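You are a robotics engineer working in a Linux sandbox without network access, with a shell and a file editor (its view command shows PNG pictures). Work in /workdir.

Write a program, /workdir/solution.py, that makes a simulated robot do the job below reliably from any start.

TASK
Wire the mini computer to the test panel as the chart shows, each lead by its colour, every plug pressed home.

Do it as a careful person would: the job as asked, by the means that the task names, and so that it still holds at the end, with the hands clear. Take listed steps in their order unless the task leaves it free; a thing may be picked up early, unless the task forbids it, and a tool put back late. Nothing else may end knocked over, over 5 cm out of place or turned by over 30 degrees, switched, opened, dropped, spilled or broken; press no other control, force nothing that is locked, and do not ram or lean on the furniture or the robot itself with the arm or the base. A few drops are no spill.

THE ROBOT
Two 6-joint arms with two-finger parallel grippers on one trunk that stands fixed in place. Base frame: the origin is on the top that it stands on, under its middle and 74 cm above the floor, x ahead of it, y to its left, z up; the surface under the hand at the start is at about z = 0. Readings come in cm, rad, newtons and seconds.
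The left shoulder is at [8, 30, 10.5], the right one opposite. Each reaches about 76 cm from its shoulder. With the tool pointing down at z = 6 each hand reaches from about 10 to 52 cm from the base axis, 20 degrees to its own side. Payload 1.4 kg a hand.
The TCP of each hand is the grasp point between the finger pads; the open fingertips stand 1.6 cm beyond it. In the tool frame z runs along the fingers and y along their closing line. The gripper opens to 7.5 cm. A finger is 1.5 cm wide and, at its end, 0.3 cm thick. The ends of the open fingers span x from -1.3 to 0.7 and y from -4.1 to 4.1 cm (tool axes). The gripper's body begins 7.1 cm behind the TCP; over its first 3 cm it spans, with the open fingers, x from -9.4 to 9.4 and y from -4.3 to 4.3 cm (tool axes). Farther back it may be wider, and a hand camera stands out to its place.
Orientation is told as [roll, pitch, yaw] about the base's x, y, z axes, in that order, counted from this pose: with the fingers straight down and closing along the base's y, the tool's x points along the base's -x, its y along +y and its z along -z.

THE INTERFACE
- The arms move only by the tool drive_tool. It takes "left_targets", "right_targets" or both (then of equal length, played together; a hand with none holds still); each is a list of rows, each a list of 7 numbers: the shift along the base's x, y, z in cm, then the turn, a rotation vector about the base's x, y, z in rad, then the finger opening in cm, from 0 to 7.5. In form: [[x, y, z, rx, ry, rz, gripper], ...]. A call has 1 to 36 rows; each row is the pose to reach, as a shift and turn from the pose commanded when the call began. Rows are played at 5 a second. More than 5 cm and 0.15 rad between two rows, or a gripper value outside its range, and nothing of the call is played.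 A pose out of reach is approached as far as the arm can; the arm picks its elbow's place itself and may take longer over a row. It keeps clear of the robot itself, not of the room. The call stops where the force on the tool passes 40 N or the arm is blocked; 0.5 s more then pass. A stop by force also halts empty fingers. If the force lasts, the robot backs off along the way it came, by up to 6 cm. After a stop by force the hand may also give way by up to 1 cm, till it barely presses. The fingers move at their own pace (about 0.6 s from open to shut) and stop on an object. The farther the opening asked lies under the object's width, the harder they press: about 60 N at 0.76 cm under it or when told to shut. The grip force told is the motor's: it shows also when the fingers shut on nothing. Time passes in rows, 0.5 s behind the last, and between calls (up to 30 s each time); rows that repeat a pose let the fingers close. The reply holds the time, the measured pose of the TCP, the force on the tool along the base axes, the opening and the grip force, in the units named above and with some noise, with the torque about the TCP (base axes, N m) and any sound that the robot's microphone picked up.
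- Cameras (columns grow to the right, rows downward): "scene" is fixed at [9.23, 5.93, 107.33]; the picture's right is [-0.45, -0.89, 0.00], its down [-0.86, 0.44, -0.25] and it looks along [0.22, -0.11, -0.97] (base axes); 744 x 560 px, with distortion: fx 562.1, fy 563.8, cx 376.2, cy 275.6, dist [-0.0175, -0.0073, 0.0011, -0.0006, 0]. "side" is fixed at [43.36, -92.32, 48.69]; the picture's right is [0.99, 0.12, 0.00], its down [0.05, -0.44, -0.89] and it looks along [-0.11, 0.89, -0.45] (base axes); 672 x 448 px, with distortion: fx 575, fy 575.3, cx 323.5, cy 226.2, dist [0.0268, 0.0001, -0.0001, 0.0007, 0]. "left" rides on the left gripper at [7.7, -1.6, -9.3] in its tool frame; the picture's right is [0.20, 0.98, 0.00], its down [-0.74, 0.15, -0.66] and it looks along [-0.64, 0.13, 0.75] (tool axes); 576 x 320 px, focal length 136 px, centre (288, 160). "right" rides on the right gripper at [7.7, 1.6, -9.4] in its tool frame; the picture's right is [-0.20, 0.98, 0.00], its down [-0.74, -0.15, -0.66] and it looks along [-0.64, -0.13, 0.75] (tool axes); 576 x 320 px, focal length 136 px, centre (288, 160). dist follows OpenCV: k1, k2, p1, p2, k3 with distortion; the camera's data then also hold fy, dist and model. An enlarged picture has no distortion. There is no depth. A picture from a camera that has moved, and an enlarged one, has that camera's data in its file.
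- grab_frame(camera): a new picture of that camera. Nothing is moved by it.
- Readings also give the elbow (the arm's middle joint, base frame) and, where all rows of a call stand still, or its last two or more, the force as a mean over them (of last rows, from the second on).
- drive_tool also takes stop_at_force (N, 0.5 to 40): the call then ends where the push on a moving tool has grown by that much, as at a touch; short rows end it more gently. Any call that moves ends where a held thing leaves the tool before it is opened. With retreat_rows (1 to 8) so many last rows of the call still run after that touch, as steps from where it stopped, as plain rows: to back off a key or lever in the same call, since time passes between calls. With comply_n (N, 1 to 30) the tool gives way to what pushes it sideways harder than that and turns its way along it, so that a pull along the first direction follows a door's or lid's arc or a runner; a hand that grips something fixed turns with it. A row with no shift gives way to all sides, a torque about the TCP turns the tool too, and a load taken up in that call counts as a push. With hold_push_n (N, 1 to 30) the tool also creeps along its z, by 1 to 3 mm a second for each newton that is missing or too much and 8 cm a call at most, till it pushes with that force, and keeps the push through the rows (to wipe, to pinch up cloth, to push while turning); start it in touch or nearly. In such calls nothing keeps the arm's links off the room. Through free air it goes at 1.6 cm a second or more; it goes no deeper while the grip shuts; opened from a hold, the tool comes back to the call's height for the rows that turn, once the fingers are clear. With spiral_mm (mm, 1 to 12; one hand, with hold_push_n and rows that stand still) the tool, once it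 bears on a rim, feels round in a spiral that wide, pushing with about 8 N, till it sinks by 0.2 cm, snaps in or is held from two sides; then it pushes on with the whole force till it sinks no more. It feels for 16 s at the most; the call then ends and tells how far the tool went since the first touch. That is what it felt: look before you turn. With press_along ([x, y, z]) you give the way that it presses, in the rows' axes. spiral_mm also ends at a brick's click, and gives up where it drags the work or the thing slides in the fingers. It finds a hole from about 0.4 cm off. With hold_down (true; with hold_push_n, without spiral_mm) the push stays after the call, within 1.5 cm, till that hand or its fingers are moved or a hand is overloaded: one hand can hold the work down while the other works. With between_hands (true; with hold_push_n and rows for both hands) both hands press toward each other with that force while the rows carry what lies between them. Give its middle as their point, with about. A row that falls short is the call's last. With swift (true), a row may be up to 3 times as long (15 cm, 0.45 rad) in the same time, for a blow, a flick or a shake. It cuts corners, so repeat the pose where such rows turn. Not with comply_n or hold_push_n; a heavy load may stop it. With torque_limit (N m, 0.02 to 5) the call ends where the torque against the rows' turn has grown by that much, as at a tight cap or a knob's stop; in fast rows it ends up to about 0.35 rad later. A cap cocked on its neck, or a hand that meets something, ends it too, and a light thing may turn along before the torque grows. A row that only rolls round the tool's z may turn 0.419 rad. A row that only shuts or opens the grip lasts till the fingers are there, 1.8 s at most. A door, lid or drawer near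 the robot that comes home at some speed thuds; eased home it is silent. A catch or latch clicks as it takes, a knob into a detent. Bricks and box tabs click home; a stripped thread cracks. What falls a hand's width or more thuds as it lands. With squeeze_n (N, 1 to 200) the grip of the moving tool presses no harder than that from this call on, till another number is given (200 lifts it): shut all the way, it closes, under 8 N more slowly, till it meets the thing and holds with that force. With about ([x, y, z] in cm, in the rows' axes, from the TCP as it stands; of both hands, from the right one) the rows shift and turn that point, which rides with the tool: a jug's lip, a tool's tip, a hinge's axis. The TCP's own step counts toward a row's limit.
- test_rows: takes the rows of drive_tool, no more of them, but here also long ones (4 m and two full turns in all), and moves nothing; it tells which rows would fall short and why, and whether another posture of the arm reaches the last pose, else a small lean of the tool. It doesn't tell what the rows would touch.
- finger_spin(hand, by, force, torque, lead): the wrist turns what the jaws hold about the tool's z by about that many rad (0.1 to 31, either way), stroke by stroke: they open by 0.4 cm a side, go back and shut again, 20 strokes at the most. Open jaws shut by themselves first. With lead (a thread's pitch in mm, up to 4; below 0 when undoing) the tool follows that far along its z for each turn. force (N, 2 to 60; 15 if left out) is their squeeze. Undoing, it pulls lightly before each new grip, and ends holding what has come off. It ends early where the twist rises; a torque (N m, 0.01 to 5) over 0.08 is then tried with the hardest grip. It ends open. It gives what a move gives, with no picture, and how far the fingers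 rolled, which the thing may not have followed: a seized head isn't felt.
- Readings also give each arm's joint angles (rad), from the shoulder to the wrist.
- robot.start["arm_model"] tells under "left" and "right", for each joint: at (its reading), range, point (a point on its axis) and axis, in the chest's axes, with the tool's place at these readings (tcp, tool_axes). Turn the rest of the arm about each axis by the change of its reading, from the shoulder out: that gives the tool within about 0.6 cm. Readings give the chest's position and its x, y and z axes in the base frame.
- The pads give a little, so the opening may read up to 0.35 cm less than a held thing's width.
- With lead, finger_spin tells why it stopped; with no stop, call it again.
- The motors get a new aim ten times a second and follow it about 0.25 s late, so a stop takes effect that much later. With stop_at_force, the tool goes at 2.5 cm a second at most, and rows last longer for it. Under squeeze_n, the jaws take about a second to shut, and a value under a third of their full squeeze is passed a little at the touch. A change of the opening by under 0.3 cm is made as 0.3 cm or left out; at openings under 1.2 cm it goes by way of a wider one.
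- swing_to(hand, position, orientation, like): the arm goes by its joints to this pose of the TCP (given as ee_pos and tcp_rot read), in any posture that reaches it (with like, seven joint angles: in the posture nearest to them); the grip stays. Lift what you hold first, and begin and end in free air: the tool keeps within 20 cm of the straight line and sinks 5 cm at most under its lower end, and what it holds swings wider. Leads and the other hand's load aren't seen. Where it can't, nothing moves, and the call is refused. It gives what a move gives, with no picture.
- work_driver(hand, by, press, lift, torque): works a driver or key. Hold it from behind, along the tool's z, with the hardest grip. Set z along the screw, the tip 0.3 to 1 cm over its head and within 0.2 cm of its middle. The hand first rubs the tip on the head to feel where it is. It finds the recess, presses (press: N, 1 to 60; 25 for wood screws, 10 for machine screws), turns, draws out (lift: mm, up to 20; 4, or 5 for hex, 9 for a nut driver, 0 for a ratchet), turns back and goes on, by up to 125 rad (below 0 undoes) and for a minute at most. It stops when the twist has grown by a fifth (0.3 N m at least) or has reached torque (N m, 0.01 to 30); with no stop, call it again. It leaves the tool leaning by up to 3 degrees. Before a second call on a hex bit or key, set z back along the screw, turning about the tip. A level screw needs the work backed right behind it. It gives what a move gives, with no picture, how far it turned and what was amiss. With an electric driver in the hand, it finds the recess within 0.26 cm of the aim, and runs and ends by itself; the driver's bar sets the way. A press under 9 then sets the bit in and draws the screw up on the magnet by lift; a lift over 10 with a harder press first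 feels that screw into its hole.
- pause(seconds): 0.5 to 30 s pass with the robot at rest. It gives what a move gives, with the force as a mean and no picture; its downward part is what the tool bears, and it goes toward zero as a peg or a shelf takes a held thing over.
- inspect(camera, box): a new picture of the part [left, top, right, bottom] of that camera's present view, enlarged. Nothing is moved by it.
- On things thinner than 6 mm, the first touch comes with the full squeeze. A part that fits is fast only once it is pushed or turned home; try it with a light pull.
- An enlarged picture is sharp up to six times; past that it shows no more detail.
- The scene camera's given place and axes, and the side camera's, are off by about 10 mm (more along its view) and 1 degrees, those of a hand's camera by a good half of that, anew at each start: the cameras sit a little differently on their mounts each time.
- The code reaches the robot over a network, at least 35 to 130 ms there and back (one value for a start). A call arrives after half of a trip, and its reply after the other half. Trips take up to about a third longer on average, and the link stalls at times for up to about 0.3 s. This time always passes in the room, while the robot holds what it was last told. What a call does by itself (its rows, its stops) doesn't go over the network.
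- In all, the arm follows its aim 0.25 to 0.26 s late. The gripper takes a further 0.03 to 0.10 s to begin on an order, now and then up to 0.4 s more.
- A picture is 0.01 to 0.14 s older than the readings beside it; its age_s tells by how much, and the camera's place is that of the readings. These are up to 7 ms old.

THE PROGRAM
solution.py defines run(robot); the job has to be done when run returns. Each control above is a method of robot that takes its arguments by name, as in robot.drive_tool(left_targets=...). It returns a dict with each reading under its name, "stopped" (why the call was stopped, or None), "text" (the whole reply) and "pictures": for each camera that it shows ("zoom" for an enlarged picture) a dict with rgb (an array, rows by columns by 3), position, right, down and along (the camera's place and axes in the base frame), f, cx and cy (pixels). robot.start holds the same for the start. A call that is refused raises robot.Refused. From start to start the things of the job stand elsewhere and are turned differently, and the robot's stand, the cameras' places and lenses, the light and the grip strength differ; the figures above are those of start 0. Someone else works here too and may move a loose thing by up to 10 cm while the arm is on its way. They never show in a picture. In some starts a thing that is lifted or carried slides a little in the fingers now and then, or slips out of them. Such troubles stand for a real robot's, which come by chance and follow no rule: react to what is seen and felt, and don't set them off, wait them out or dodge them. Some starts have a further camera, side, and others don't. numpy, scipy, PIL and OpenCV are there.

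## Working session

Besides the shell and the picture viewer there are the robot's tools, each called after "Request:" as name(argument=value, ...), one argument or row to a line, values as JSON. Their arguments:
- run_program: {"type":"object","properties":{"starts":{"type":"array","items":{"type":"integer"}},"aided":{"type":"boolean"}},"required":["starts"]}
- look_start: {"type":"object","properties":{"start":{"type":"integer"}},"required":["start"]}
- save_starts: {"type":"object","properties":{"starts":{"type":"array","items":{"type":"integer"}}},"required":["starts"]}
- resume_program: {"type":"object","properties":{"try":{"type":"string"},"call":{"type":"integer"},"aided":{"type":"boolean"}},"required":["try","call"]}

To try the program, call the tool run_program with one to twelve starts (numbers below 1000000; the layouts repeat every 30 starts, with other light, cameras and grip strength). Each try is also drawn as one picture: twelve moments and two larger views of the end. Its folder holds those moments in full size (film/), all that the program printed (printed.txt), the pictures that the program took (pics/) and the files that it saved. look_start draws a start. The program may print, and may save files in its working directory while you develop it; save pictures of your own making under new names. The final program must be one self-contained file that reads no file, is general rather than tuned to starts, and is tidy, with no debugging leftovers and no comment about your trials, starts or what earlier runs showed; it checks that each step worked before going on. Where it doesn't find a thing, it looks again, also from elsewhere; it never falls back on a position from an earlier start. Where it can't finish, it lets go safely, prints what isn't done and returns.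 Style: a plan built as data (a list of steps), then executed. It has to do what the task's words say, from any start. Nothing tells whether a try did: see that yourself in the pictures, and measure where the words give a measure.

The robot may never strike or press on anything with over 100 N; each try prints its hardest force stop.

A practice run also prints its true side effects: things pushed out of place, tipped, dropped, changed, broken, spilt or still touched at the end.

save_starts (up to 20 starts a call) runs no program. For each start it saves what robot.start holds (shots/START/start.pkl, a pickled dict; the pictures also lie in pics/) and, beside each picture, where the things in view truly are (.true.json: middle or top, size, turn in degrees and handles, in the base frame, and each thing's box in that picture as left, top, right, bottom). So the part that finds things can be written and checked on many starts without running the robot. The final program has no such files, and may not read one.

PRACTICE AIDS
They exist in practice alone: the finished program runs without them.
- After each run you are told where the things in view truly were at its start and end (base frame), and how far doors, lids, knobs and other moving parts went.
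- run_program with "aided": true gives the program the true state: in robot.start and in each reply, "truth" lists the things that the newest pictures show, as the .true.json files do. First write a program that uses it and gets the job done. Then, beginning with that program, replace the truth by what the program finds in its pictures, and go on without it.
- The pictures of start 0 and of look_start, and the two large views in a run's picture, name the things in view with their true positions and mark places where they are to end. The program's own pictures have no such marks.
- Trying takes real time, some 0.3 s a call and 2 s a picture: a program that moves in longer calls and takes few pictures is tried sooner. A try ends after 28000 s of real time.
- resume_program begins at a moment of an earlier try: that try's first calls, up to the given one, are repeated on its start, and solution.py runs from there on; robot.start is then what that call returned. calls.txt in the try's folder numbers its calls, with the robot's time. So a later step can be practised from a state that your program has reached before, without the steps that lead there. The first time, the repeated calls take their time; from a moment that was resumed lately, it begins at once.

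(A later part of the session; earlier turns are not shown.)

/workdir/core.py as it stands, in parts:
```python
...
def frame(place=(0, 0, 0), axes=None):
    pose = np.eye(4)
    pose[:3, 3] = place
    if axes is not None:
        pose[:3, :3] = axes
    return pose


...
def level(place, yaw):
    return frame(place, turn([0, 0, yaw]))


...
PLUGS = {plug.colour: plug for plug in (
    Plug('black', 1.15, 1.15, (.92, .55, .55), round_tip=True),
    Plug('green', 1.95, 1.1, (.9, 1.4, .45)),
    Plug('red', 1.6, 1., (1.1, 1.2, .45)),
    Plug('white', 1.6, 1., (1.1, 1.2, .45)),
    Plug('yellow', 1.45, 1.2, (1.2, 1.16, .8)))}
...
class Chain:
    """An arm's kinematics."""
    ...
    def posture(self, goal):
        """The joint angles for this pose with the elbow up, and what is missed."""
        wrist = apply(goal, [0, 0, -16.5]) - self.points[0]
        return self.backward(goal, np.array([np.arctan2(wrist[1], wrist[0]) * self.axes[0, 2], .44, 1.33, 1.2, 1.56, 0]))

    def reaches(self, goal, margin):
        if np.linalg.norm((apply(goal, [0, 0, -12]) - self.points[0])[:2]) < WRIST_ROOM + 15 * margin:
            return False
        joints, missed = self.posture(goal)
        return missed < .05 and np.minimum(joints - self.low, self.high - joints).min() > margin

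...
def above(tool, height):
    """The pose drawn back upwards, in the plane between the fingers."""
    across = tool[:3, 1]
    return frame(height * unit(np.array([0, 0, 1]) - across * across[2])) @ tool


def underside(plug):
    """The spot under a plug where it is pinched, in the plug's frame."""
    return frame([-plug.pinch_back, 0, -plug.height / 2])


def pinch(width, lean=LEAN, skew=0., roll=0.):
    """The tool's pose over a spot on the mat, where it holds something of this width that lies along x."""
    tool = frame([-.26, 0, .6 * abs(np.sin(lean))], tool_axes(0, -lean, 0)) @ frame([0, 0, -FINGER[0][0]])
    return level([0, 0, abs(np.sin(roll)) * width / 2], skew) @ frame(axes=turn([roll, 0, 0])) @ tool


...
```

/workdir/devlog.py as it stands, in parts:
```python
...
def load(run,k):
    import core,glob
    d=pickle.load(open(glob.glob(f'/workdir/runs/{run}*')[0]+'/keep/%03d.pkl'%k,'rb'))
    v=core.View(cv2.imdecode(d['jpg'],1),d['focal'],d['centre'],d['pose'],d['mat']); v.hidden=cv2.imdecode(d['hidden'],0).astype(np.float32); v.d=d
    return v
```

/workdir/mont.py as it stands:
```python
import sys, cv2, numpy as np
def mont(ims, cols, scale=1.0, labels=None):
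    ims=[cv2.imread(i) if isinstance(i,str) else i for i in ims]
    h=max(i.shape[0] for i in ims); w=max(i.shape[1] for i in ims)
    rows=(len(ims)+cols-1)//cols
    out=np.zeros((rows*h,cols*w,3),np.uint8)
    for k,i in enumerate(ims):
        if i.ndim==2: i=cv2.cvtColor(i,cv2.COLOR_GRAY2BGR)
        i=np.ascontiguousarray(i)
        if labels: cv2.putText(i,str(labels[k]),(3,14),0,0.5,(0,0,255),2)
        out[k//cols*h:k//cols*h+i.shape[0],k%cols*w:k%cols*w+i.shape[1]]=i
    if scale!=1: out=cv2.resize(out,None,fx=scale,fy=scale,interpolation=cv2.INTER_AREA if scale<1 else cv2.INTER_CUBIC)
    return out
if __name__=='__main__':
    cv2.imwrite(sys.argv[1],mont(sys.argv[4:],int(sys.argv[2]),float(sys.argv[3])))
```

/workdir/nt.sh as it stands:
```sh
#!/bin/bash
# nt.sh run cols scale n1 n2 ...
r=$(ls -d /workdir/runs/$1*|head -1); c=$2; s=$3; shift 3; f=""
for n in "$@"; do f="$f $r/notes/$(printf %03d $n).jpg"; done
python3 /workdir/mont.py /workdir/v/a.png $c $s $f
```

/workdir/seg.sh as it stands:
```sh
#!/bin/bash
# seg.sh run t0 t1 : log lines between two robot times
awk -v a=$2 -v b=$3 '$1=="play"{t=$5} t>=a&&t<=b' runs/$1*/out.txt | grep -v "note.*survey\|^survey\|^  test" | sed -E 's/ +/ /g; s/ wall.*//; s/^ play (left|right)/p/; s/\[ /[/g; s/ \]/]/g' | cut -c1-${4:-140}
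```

View /workdir/v/a.png

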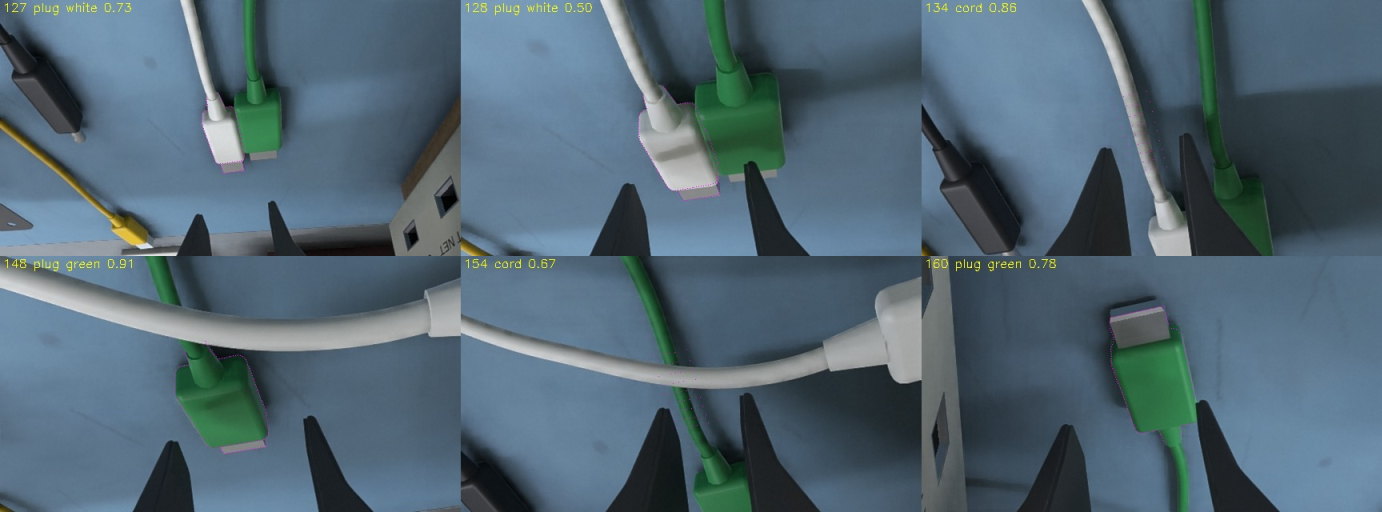

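```bash
cd /workdir; python3 sm.py 024_start42 | cut -c1-1000 | head -40
```

```text
S5 
44 L red(room): 
44 L yellow(room): 
44 L white(room): 
44 L green(room): 
44 L black(room): | SHIFT i0 r0.8 n7 | grip -0.05 n9 | bed(25 36)92 r3.1 | S2 0.70(25.1 35.3)98 
76 L black: | grip -0.05 n14 | DONE 
118 L white: | grip -0.14 n19 | DONE 
161 L green: | grip -0.05 n24 | DONE 
197 L yellow: | grip -0.1 n29 | !! the plug sits askew in the fingers n30 | bed(21 13)34 r3.6 
222 L yellow: | S3 0.62(18.4 15.7)59 | grip -0.29 n35 | !! the fingers did not close on the lead alone n35 
247 L yellow: | S8 0.50(18.1 16.4)45 | SHIFT i0 r1.6 n44 | grip -0.31 n46 | !! the fingers did not close on the lead alone n46 
284 L yellow: | S8 0.42(18.7 16.2)51 | SHIFT i1 r2.5 n55 | grip -0.22 n57 | bed(26 25)63 r3.4 | S2 0.61(25.4 24.3)53 | !! the plug is not where it was n61 
338 L red: | S2 0.83(12.7 18.4)96 | SHIFT i1 r6.1 n64 | grip -0.33 n66 | bed(21 15)34 r2.1 | S2 0.84(21.6 16.7)36 | grip -0.14 n70 | DONE | S8 
436 L yellow: | SHIFT i1 r5.1 n87 | grip -0.22 n89 | bed(21 19)49 r3.3 | S2 0.67(22.0 19.1)66 | grip -0.29 n93 | !! the fingers did not close on the lead alone n93 
479 L yellow: | S2 0.55(22.3 19.1)59 | SHIFT i1 r4.5 n96 | grip -0.24 n98 | bed(21 13)34 r2.5 | S8 0.66(20.7 13.5)68 | !! the plug is not where it was n107 
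528 L yellow: | S8 0.56(20.7 13.6)68 | SHIFT i1 r2.5 n116 | grip -0.29 n118 | bed(25 13)49 r0.0 | S2 0.63(27.0 13.3)38 | !! the plug is not where it was n121 
581 L yellow: | S8 0.52(27.1 13.4)38 | SHIFT i1 r0.8 n130 | grip -0.14 n132 | bed(30 13)34 r0.8 | S2 0.56(27.9 14.2)59 | SHIFT i0 r1.0 n136 | grip -0.1 n138 | bed(21 15)34 r2.4 | S2 0.68(22.0 15.1)29 | grip -0.1 n142 | DONE | S2 0.83(22.2 -29.3)-98 
699 R red(room): 
699 R yellow(room): 
699 R black(room): 
699 R white(room): | SHIFT i0 r6.6 n154 | grip -0.1 n156 | bed(32 -36)-77 r3.5 | S2 0.76(32.9 -38.6)-105 | SHIFT i1 r2.1 n160 | grip -0.37 n162 | bed(30 -36)-92 r3.6 | S2 0.77(28.9 -37.0)-135 | SHIFT i0 r7.9 n166 | grip -0.1 n168 | bed(30 -36)-92 r3.8 
785 R green(room): | S2 0.74(38.6 -30.8)-75 | SHIFT i19 r1.1 n171 | grip -0.39 n173 | grip -0.37 n173 | bed(32 -23)-49 r0.2 | S3 0.76(31.4 -13.4)-15 
836 R white: | grip -0.12 n179 | DONE 
880 R green: | grip -0.03 n184 | DONE 
915 R black: | HIGH 0.438 | !! the plug is not where it was n190 
930 R black: | S8 0.47(32.7 -51.1)-173 | SHIFT i0 r0.8 n199 | !! the plug is not where it was n200 
960 R black: | S8 0.51(30.8 -27.5)-90 | SHIFT i19 r1.8 n209 | grip -0.37 n211 | bed(27 -36)-92 r3.3 | S3 0.59(30.8 -27.5)-59 | SHIFT i0 r1.8 n215 | grip -0.07 n217 | bed(32 -15)-49 r3.7 | S1 0.56(34.6 -16.8)-15 | grip -0.07 n220 | DONE 
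1072 R yellow: | grip -0.29 n225 | !! the fingers did not close on the lead alone n225 
1087 R yellow: | S2 0.65(23.2 -27.1)-75 | SHIFT i2 r1.7 n228 | grip -0.33 n230 | bed(30 -23)-49 r3.1 | S1 0.79(31.1 -22.1)-38 | grip -0.31 n233 | !! the fingers did not close on the lead alone n233 
1133 R yellow: | S2 0.67(31.6 -22.2)-38 | SHIFT i1 r2.2 n237 | grip -0.35 n239 | bed(28 -23)-49 r2.2 | S3 0.64(29.3 -22.6)-38 | SHIFT i1 r1.5 n243 | grip -0.37 n245 | bed(32 -13)-49 r2.8 | S1 0.59(34.3 -11.6)0 | !! the plug is not where it was n248 
1194 R yellow: | S2 0.60(33.5 -12.4)0 | SHIFT i1 r2.7 n251 | grip -0.33 n253 | bed(31 -13)-34 r2.6 | S2 0.67(33.0 -12.2)-8 | SHIFT i1 r2.3 n256 | grip -0.37 n258 | bed(31 -13)-34 r2.6 | S2 0.67(32.7 -11.6)-8 | SHIFT i1 r2.0 n261 | grip -0.37 n263 | bed(31 -13)-34 r2.5 | S2 0.67(32.5 -11.9)-8 | SHIFT i1 r1.8 n266 | grip -0.35 n268 | bed(31 -13)-34 r2.5 | S2 0.66(32.8 -10.5)0 | SHIFT i1 r2.0 n271 | grip -0.35 n273 | bed(31 -13)-34 r2.5 | S2 0.67(32.5 -11.7)-8 | SHIFT i1 r1.8 n276 | grip -0.37 n278 | bed(31 -13)-34 r2.5 | S2 0.67(32.5 -11.5)-8 | SHIFT i1 r1.8 n281 | grip -0.31 n283 | bed(31 -13)-34 r2.5 | !! the plug does not come within reach n283 
1363 R red: | S2 0.87(15.5 -37.0)-96 | SHIFT i11 r6.6 n286 | grip -0.33 n288 | bed(25 -36)-92 r5.2 | S2 0.85(21.3 -31.6)-120 | grip -0.1 n292 | DONE | S2 
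1448 R yellow: | STOP row 5 (right hand): the force on the tool passed its limit  | grip -0.31 n304 | !! the fingers did not close on the lead alone n304 
1462 R yellow: | S2 0.67(33.1 -13.6)-15 | SHIFT i1 r2.5 n307 | grip -0.31 n309 | bed(31 -13)-34 r2.3 | S2 0.67(31.8 -12.9)-21 | SHIFT i1 r1.3 n312 | grip -0.37 n314 | bed(30 -13)-49 r1.9 | S2 0.81(31.0 -12.1)-21 | grip -0.29 n318 | !! the fingers did not close on the lead alone n318 
1528 R yellow: | S2 0.68(31.1 -11.9)-21 | SHIFT i0 r2.5 n321 | !! the plug is not where it was n323 
1541 R yellow: | S2 0.58(31.1 -11.9)-21 | SHIFT i6 r1.2 n326 | grip -0.33 n328 | bed(31 -13)-34 r1.4 | S2 0.58(30.2 -11.8)-8 | SHIFT i2 r0.6 n331 | grip -0.24 n333 | bed(31 -13)-34 r1.7 | S8 0.52(31.6 -11.9)-15 | SHIFT i1 r0.8 n342 | grip -0.37 n344 | bed(31 -13)-34 r1.1 | S2 0.68(30.8 -13.9)-21 | SHIFT i0 r2.7 n347 | grip -0.31 n349 | !! the fingers did not close on the lead alone n349 | S2 0.56(30.7 -13.9)-21 
1656 R yellow: | SHIFT i5 r0.9 n357 | grip -0.35 n359 | bed(21 -15)-34 r1.9 | S2 0.78(20.4 -14.3)-36 | grip -0.29 n363 | !! the fingers did not close on the lead alone n363 
1696 R yellow: | S2 0.67(20.5 -14.3)-36 | SHIFT i1 r4.4 n366 | grip -0.33 n368 | bed(31 -13)-49 r2.8 | S8 0.55(32.0 -11.5)-6 | SHIFT i12 r2.4 n377 | STOP row 5 (right hand): the force on the tool passed its limit  | grip -0.33 n379 | bed(31 -37)-34 r3.5 | S2 0.73(30.2 -17.2)23 | !! the plug is not where it was n382 
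1765 R yellow: | S2 0.65(30.3 -17.1)23 | SHIFT i6 r2.4 n385 | grip -0.35 n387 | bed(31 -23)-34 r2.3 | S3 0.82(24.5 -24.1)-36 | !! the plug is not where it was n392 
```

```bash
cd /workdir; python3 sm.py 024_start44 | cut -c1-700; python3 sm.py 024_start46 | cut -c1-600 | head -26
```

```text
S7 
54 L red(room): 
54 L yellow(room): 
54 L black(room): 
54 L green(room): 
54 L white(room): | SHIFT i0 r3.9 n9 | grip -0.02 n11 | bed(29 23)63 r1.4 | S7 0.87(27.9 22.4)75 
103 L white: | grip -0.12 n21 | DONE 
145 L green: | grip -0.04 n26 | felt -0.208 | DONE 
193 L yellow: | grip -0.12 n32 | DONE 
261 L red: | S7 0.87(11.0 20.4)89 | SHIFT i1 r6.9 n47 | grip -0.32 n49 | bed(21 19)49 r1.5 | S2 0.84(19.9 15.5)45 | grip -0.12 n53 | DONE 
346 L black: | grip -0.05 n58 | felt -0.318 | DONE | check black 0.725 -0.176 1.305 | check green 1.0 -0.211 0.522 
390 L green(reseat): | RESEAT green False | !! the plug did not snap in n73 | check green 1.0 -0.189 0.632 
422 L green(reseat): | RESEAT green False | !! the plug did not snap in n84 | check black 0.659 -0.225 2.574 | check green 1.0 -0.17 0.603 
453 L green(reseat): | RESEAT green True | check black 0.805 -0.161 1.809 | S2 0.82(36.5 -28.9)-105 
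495 R red(room): 
495 R black(room): 
495 R yellow(room): 
495 R white(room): 
495 R green(room): | SHIFT i0 r2.1 n104 | grip -0.04 n106 | bed(33 -30)-92 r1.1 | S2 0.75(33.3 -30.3)-98 
528 R green: | grip -0.04 n111 | DONE 
568 R white: | grip -0.12 n116 | DONE 
611 R black: | S2 0.67(19.8 -32.8)-98 | SHIFT i0 r2.2 n122 | grip -0.03 n124 | bed(30 -34)-92 r3.4 | S1 0.71(31.1 -33.5)-68 | grip -0.05 n127 | DONE 
680 R red: | S2 0.80(12.4 -37.9)-98 | SHIFT i13 r7.6 n133 | STOP unreach | !! the pose is out of reach n135 
700 R red: | S2 0.66(12.4 -37.9)-98 | SHIFT i16 r6.4 n138 | grip -0.32 n140 | bed(30 -36)-92 r3.8 | S2 0.83(19.8 -25.8)-141 | SHIFT i0 r2.0 n143 | grip -0.09 n145 | bed(31 -23)-34 r2.1 | S1 0.86(32.2 -23.4)-36 | grip -0.11 n148 | DONE 
801 R yellow: | grip -0.12 n153 | DONE | check green 0.0 0.0 0.0 | S3 
853 R green: | !! the lead is out of reach n166 
853 R green: | S3 0.71(39.1 -24.7)111 | !! the lead is out of reach n170 
859 R green: | S3 0.73(39.1 -24.7)111 | !! the lead is out of reach n174 
866 R green: | S5 0.58(40.8 -37.9)-6 | SHIFT i6 r0.0 n180 | grip -0.36 n182 | !! something holds the hand up n182 | bed(31 -37)-34 r1.5 | check yellow 0.0 0.0 0.0 | S3 0.65(39.1 -24.7)111 
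913 R green: | !! the lead is out of reach n191 
913 R green: | S3 0.67(39.1 -24.8)111 | !! the lead is out of reach n195 
921 R green: | S3 0.65(39.0 -24.7)111 | !! the lead is out of reach n199 
929 R green: | S3 0.71(39.1 -24.7)111 | !! the lead is out of reach n203 
937 R yellow: | grip 0.19 n205 | !! the fingers did not close on the lead alone n205 
954 R yellow: | S2 0.70(27.2 -33.8)15 | SHIFT i1 r6.6 n209 | grip -0.34 n211 | bed(26 -36)-77 r2.7 | S2 0.70(27.1 -34.9)8 | SHIFT i1 r6.5 n215 | grip -0.29 n217 | bed(26 -36)-77 r2.3 | S2 0.69(26.9 -34.5)21 | SHIFT i1 r6.6 n221 | grip -0.29 n223 | bed(26 -36)-77 r2.4 | S2 0.71(27.5 -34.9)21 | !! the plug does not come within reach n226 
1047 R yellow: | SHIFT i1 r6.7 n227 | grip -0.32 n229 | bed(26 -34)-77 r2.3 | S2 0.69(27.0 -34.1)23 | SHIFT i1 r6.8 n233 | grip -0.34 n235 | bed(30 -37)-34 r1.4 | S1 0.80(29.3 -35.8)6 | grip -0.1 n238 | DONE | S3 
1152 R green: | !! the lead is out of reach n251 
1152 R green: | S3 0.71(39.0 -24.6)111 | !! the lead is out of reach n255 
1159 R green: | S3 0.67(39.0 -24.6)111 | !! the lead is out of reach n259 
1165 R green: | S3 0.70(39.1 -24.7)111 | !! the lead is out of reach n263
S2 
36 L black(room): 
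36 L red(room): 
36 L yellow(room): 
36 L green(room): 
36 L white(room): | SHIFT i0 r6.1 n4 | grip -0.05 n6 | bed(27 19)63 r1.7 | S2 0.85(26.4 20.2)75 
68 L white: | grip -0.1 n11 | DONE 
138 L green: | grip -0.06 n20 | DONE 
177 L black: | S2 0.69(12.3 20.1)89 | SHIFT i1 r6.2 n26 | grip -0.34 n28 | bed(30 13)34 r3.0 | S1 0.59(28.9 12.7)29 | grip -0.06 n31 | DONE 
278 L yellow: | grip -0.1 n40 | DONE 
317 L red: | S2 0.83(20.5 32.7)81 | SHIFT i0 r2.4 n46 | STOP row 16 (left hand): the arm was blocked (forearm on somethi | !! stopped in row 16 (left hand): the arm was blocked ( n46 
325 L red: | S2 0.71(20.5 32.6)81 | SHIFT i3 r8.8 n49 | grip -0.32 n51 | bed(26 32)77 r4.9 | S1 0.87(26.2 32.5)75 | grip -0.13 n54 | DONE | check yellow 0.98 -0.168 -0.319 | S2 0.88(11.7 -29.4)-120 
406 R red(room): 
406 R black(room): 
406 R yellow(room): 
406 R white(room): 
406 R green(room): | SHIFT i1 r3.7 n66 | grip -0.38 n68 | !! the fingers did not close on the lead alone n68 
424 R green(room): | S2 0.79(37.4 -31.5)-75 | SHIFT i0 r2.4 n72 | grip 0.01 n74 | bed(30 -32)-92 r1.6 | S2 0.71(30.6 -32.0)-90 
466 R white: | grip -0.13 n79 | DONE 
507 R green: | grip -0.06 n84 | DONE 
543 R black: | S2 0.72(17.9 -32.3)-96 | SHIFT i0 r2.3 n90 | HIGH 0.547 | grip -0.05 n93 | bed(31 -34)-92 r3.4 | S1 0.72(31.2 -34.2)-81 | !! the plug is not where it was n95 
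589 R black: | S2 0.58(31.2 -34.2)-81 | SHIFT i1 r2.7 n99 | grip -0.38 n101 | !! the fingers did not close on the lead alone n101 
616 R black: | S2 0.61(30.9 -34.2)-81 | SHIFT i7 r1.6 n105 | grip -0.36 n107 | bed(29 -32)-77 r1.4 | S2 0.64(29.3 -30.0)-68 | SHIFT i6 r0.9 n111 | grip -0.36 n113 | bed(31 -13)-49 r4.1 | S8 0.52(41.0 -11.5)-23 | !! the plug is not where it was n123 
709 R black: | S8 0.47(41.0 -11.6)-23 | SHIFT i0 r2.6 n132 | grip -0.05 n134 | bed(31 -13)-34 r2.4 | S5 0.61(39.1 -17.2)-36 | grip -0.06 n141 | !! the plug sits askew in the fingers n142 | bed(31 -15)-34 r2.1 
788 R red: | S2 0.87(13.3 -29.4)-105 | SHIFT i4 r7.3 n145 | grip -0.31 n147 | bed(32 -36)-77 r3.7 | S2 0.82(27.2 -33.5)-135 | SHIFT i2 r2.0 n151 | grip -0.31 n153 | bed(31 -34)-92 r2.8 | S1 0.86(33.4 -33.6)-59 | grip -0.1 n156 | DONE 
894 R yellow: | grip -0.12 n161 | DONE | S3 
```

```bash
cd /workdir; ./seg.sh 024_start42 198 223; ./nt.sh 024_start42 3 0.8 28 29 30 35 57 61 224 225 233
```

```text
p 16 t 201.5 at [28.79 27.32 7.] err [0.35 -0.16 0.8 0.34 -0.04 -0.44] F [-0.5, 0.5, 0.9] gap 2.79
 note 28 plug yellow 0.99 keep 31
lying 0.865 [28.58 28.76 0.61] [-1.48 2.25 91.95]
grasp [0. -0.46 0.]
p 13 t 205.1 at [28.59 27.72 3.9] err [0.45 0.16 0.22 1.19 0.34 0.13] F [0.2, -0.3, -0.2] gap 2.79
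 note 29 plug yellow 0.81 keep 32
lying 0.883 [28.34 28.93 0.57] [-1.66 1.71 91.79]
p 13 t 208.5 at [28.51 27.84 1.74] err [0.52 0.19 0.37 1.15 0.17 0.06] F [0.5, 0.5, 0.8] gap 2.79
p 4 t 210.1 at [28.52 27.86 1.74] err [0.53 0.21 0.37 1.15 0.17 0.06] F [-0.1, -0.1, 0.3] gap 1.35
grip -0.1 [-0.07 -0.17 0.]
p 5 t 211.7 at [28.2 27.91 6.84] err [0.41 0.27 -0.53 1.4 1.01 0.04] F [0.0, -0.1, -2.4] gap 1.31
p 15 t 215.3 at [26.89 7.19 8.88] err [0.2 0.7 0.21 1.45 -0.84 1.23] F [-2.1, 2.6, -0.4] gap 1.31
 note 30 plug yellow 0.62 keep 33
held 0.618 [0. -0.02 0.07 0.59 -9.62 0.15]
SETBACK the plug sits askew in the fingers
p 3 t 216.6 at [26.9 7.19 8.88] err [0.21 0.7 0.21 1.45 -0.85 0.89] F [-2.5, 2.5, -1.6] gap 1.31
bed [20.62 13.12 0.6] 34.377 3.608
p 12 t 219.8 at [19.93 12.72 3.05] err [0.12 0.32 0.71 0.48 0.13 -0.06] F [-0.6, -0.3, 2.4] gap 1.31
laid 1.31
p 4 t 221.4 at [20.03 12.57 2.86] err [0.22 0.17 0.52 0.38 -0.08 0.13] F [0.1, 0.6, 1.2] gap 2.6
p 4 t 222.8 at [20.1 12.66 10.24] err [0.42 0.06 -0.26 0.82 0.09 0.17] F [0.0, 1.2, -2.6] gap 2.6
STEP left plug the yellow lead into LAN 222.8
```

View /workdir/v/a.png

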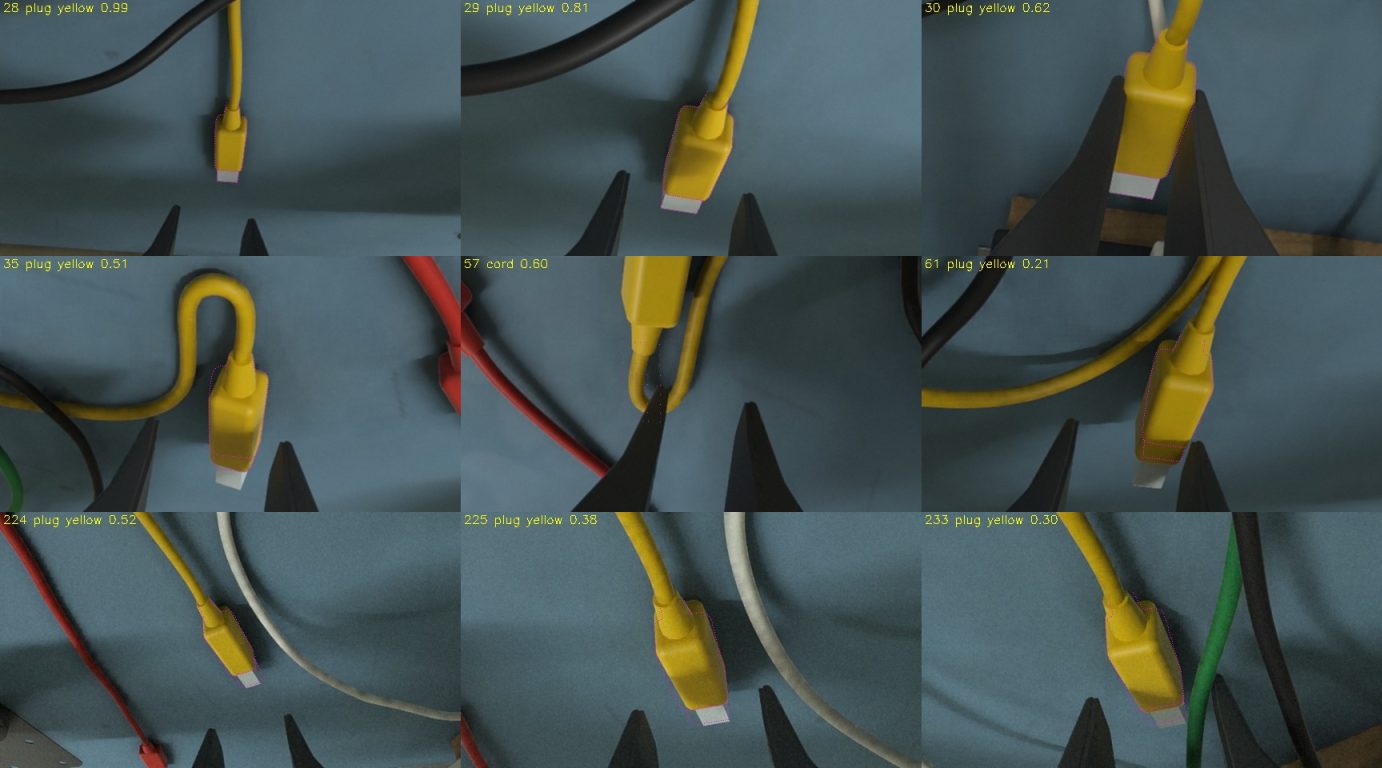

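```bash
cd /workdir; grep "note" runs/024_start44*/out.txt | awk '$2>=112&&$2<=160{printf "%s:%s ",$2,$3}'; ./nt.sh 024_start44 3 0.8 118 120 125 129 131 136 141 146 150
```

```text
112:plug 113:face 114:face 115:plug 116:plug 117:plug 118:face 119:face 120:survey 121:survey 122:trace 123:plug 124:plug 125:survey 126:plug 127:plug 128:plug 129:face 130:face 131:survey 132:survey 133:trace 134:cord 135:cord 136:survey 137:survey 138:trace 139:cord 140:cord 141:survey 142:survey 143:trace 144:plug 145:plug 146:survey 147:plug 148:plug 149:plug 150:face 151:face 152:plug 153:plug 154:plug 155:face 156:face 157:face 158:plug 159:plug 160:plug 
```

View /workdir/v/a.png

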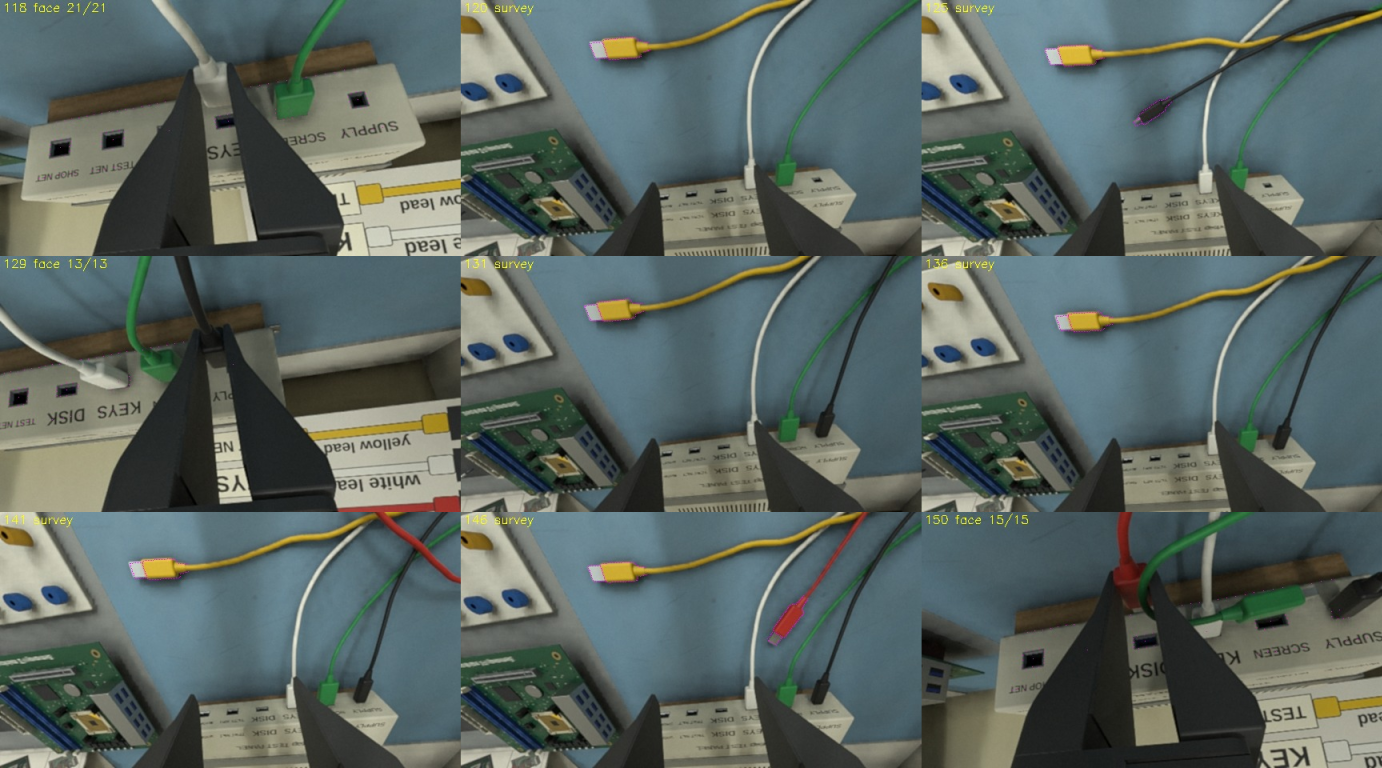

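```bash
cd /workdir; ./seg.sh 024_start46 321 326; ./seg.sh 024_start40 316 324 170; grep -B8 -A3 "SETBACK stopped" runs/024_start38*/out.txt | cut -c1-170; python3 sm.py 024_start41 | grep '!!' | cut -c1-500; ./nt.sh 024_start46 3 0.8 46 95 111 113 115 123; ls runs/024_start46/; grep -n "out of reach" runs/024_start4[014]/calls.txt | head -5 | cut -c1-400
```

```text
p 5 t 321.1 at [21.01 25.93 12.27] err [1.01 0.36 0.27 0.68 -1.71 -0.21] F [1.6, 1.1, 1.4] gap 7.5
 note 46 trace keep 47
SHIFT red 0 2.44
p 16 t 325.6 at [21.41 32.18 10.42] err [0.87 -0.74 4.22 3.83 -2.39 -5.03] F [-1.6, -2.2, -0.9] gap 2.92
STOP stopped in row 16 (left hand): the arm was blocked (forearm on something outside); the commanded pose is now the measured one
SETBACK stopped in row 16 (left hand): the arm was blocked (forearm on something outside); the commanded pose is now the measured one
STEP left plug the red lead into USB A 325.6
p 9 t 318.2 at [20.96 13.07 12.15] err [0.96 -0.08 0.15 0.1 -1.77 -0.81] F [1.6, -1.6, 1.7] gap 7.51
 note 56 trace keep 54
SHIFT yellow 3 3.628
p 17 t 322.8 at [9.72 17.05 7.32] err [0.32 0.15 1.12 -1.4 0.44 0.83] F [0.4, -0.5, 1.9] gap 1.85
STOP t: 322.8 | left_ee_pos: [9.72, 17.05, 7.32] | left_tcp_rot: [-0.007, 0.435, -1.621] | left_force: [0.4, -0.5, 1.9] | left_torque: [0.03, 0.04, 0.06] | left_finger_ga
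SETBACK the pose is out of reach
p 2 t 323.8 at [9.8 16.98 9.65] err [0.06 -0.07 -0.85 0.56 -0.13 -0.28] F [0.1, 0.3, -1.6] gap 1.85
RESYNC 324.6 [-0. 0.12 -0.5 0.02 0. -0.] None
STEP left plug the yellow lead into LAN 324.6
  note 36 plug red 0.94 keep 38
lying 0.833 [16.89 41.82  0.44] [ 1.48  0.44 84.73]
  play left 13 t 252.2 at [16.97 41.34  2.19] err [-0.03 -0.72  1.1   0.7  -0.58 -1.03] F [-1.5, -1.4, -1.2] gap 2.93  wall 566/17
STOP stopped in row 6 (left hand): the arm was blocked; the commanded pose is now the measured one
  play left 4 t 253.9 at [16.84 41.15  2.23] err [-0.13 -0.19  0.04 -0.41  0.5  -0.22] F [-1.1, -2.2, 0.1] gap 1.48  wall 569/17
grip -0.12 [ 0.23  0.03 -0.69]
  play left 5 t 255.1 at [16.63 40.84  5.78] err [-0.4  -0.49 -2.3  -1.97  1.61 -0.12] F [1.6, 0.7, 1.4] gap 1.48  wall 573/17
STOP stopped in row 4 (left hand): the arm was blocked; the commanded pose is now the measured one
SETBACK stopped in row 4 (left hand): the arm was blocked; the commanded pose is now the measured one
  play left 3 t 256.3 at [16.48 40.58  5.18] err [-0.15 -0.26 -0.6  -0.54  0.39 -0.12] F [0.3, -1.1, 0.9] gap 1.48  wall 576/17
bed [24.72 36.45  0.5 ] 91.673 7.251
  play left 9 t 258.8 at [24.43 35.77  2.42] err [-0.33 -0.01 -0.41 -0.18  0.4  -0.86] F [0.4, 0.5, 1.6] gap 1.48  wall 585/17
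263 L yellow: | grip -0.12 n38 | !! the plug sits askew in the fingers n39 | bed(22 13)34 r2.9 
335 L red: | S2 0.83(11.1 19.3)89 | SHIFT i1 r6.2 n50 | STOP unreach | !! the pose is out of reach n52 
438 R white(room): | SHIFT i0 r4.0 n73 | grip -0.04 n75 | STOP row 5 (right hand): the held thing left the tool; the comma | !! stopped in row 5 (right hand): the held thing left t n75 
635 R red: | S2 0.84(10.8 -39.3)-98 | SHIFT i16 r5.4 n103 | grip -0.31 n105 | bed(28 -36)-77 r3.8 | S2 0.87(18.9 -28.1)-126 | SHIFT i0 r2.1 n108 | STOP unreach | !! the pose is out of reach n110 
calls.txt
film
film.png
keep
notes
out.txt
pics
printed.txt
solution.py
```

View /workdir/v/a.png

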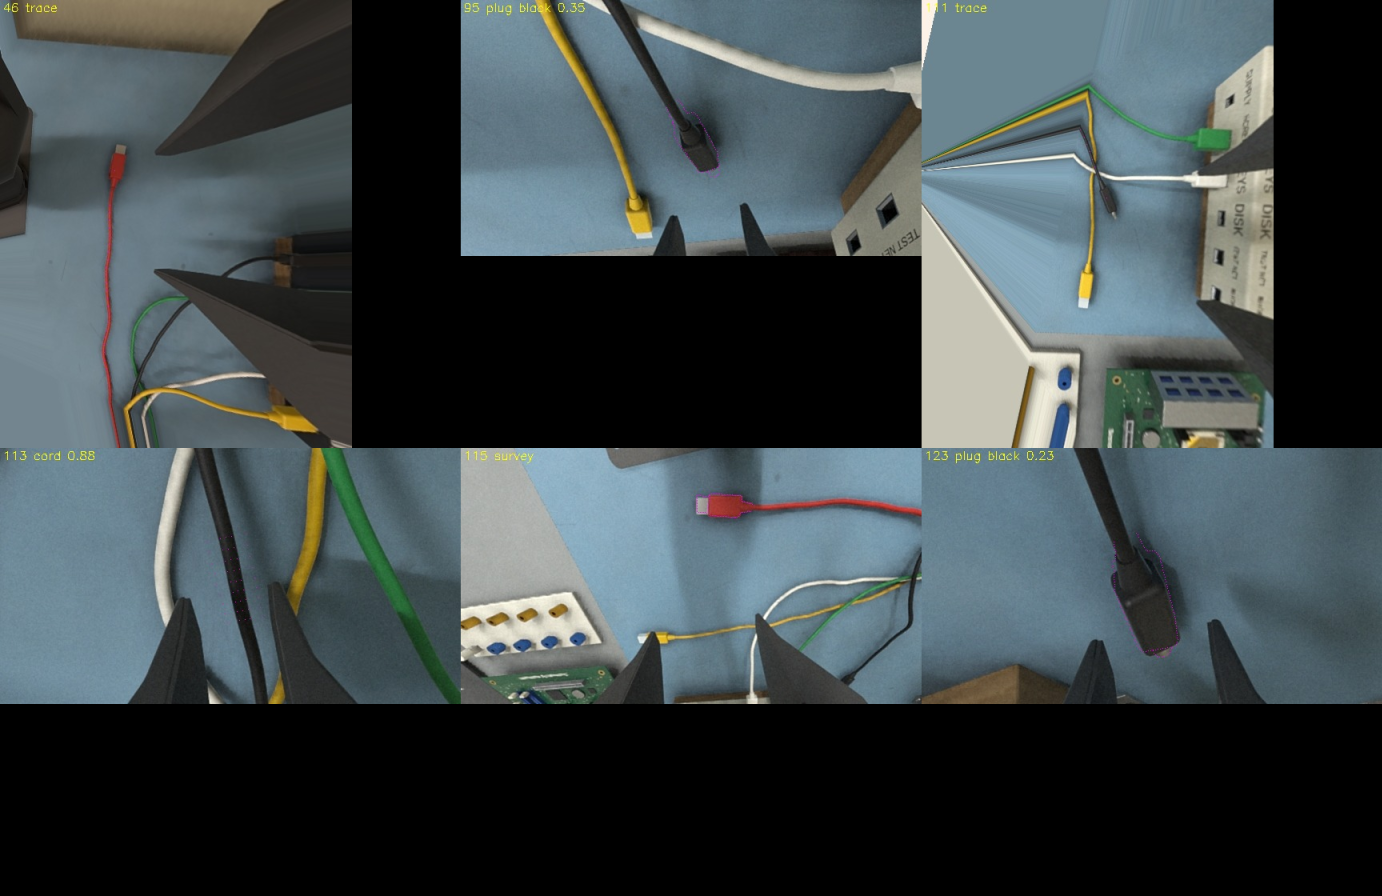

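```bash
cd /workdir; awk '$0 ~ /32[1-9]\.[0-9]/' runs/024_start46/calls.txt | head -8 | cut -c1-300; ls runs/024_start46/film | head -20; python3 - <<'E'
import pickle,glob,numpy as np,core
from core import *
np.set_printoptions(precision=2,suppress=True)
st=pickle.load(open('shots/16/start.pkl','rb'))
c=Chain(st,'left'); print(c.low,c.high); print(c.points); print(c.axes)
spot=level([20.5,32.7,0],np.radians(81))
for flip in (0,np.pi):
  for lean in (0,.23,-.23,.46,-.46):
    t=spot@underside(PLUGS['red'])@frame([1.55,0,.5])@pinch(1.6,lean,flip); a=above(t,4.5)
    print(flip,lean,c.reaches(t,.1),a[:3,3],c.posture(a)[0])
E
```

```text
191 321.1 s drive_tool
192 321.2 s inspect
193 321.9 s test_rows
194 325.6 s drive_tool
195 328.8 s drive_tool
196 328.9 s inspect
00_0s.png
01_38s.png
02_93s.png
03_135s.png
04_190s.png
05_271s.png
06_424s.png
07_588s.png
08_728s.png
09_851s.png
10_1053s.png
11_1221s.png
[-2.58 -1.54  0.03 -1.54  0.03 -2.06] [3.02 2.06 3.05 1.54 3.11 2.06]
[[ 6.   30.01  6.41]
 [ 8.   29.99 10.5 ]
 [19.23 29.88 34.4 ]
 [44.43 29.64 35.43]
 [48.28 29.61 27.98]
 [44.29 29.61 24.5 ]]
[[ 0.    0.   -1.  ]
 [ 0.01  1.    0.  ]
 [ 0.01  1.    0.  ]
 [ 0.01  1.    0.  ]
 [ 1.   -0.01 -0.01]
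 [ 0.01  0.01  1.  ]]
0 0 False [20.43 32.25  6.1 ] [-0.41 -0.4   2.4   1.14  1.57  1.  ]
0 0.23 False [20.37 31.89  6.19] [-0.16 -0.51  2.43  1.15  1.79  1.24]
0 -0.23 False [20.49 32.61  6.19] [-0.59 -0.23  2.34  1.19  1.4   0.81]
0 0.46 False [20.32 31.54  6.2 ] [ 0.13 -0.52  2.45  1.2   2.03  1.55]
0 -0.46 True [20.54 32.95  6.2 ] [-0.71 -0.02  2.28  1.25  1.28  0.65]
3.141592653589793 0 False [20.51 32.76  6.1 ] [ 0.12 -0.52  2.46  1.2   1.57 -1.61]
3.141592653589793 0.23 False [20.57 33.12  6.19] [-0.18 -0.46  2.41  1.27  1.35 -1.92]
3.141592653589793 -0.23 False [20.45 32.4   6.19] [ 0.4  -0.47  2.49  1.18  1.79 -1.32]
3.141592653589793 0.46 False [20.62 33.46  6.2 ] [-0.42 -0.31  2.34  1.38  1.19 -2.06]
3.141592653589793 -0.46 False [20.4  32.06  6.2 ] [ 0.63 -0.32  2.5   1.18  1.98 -1.06]
```

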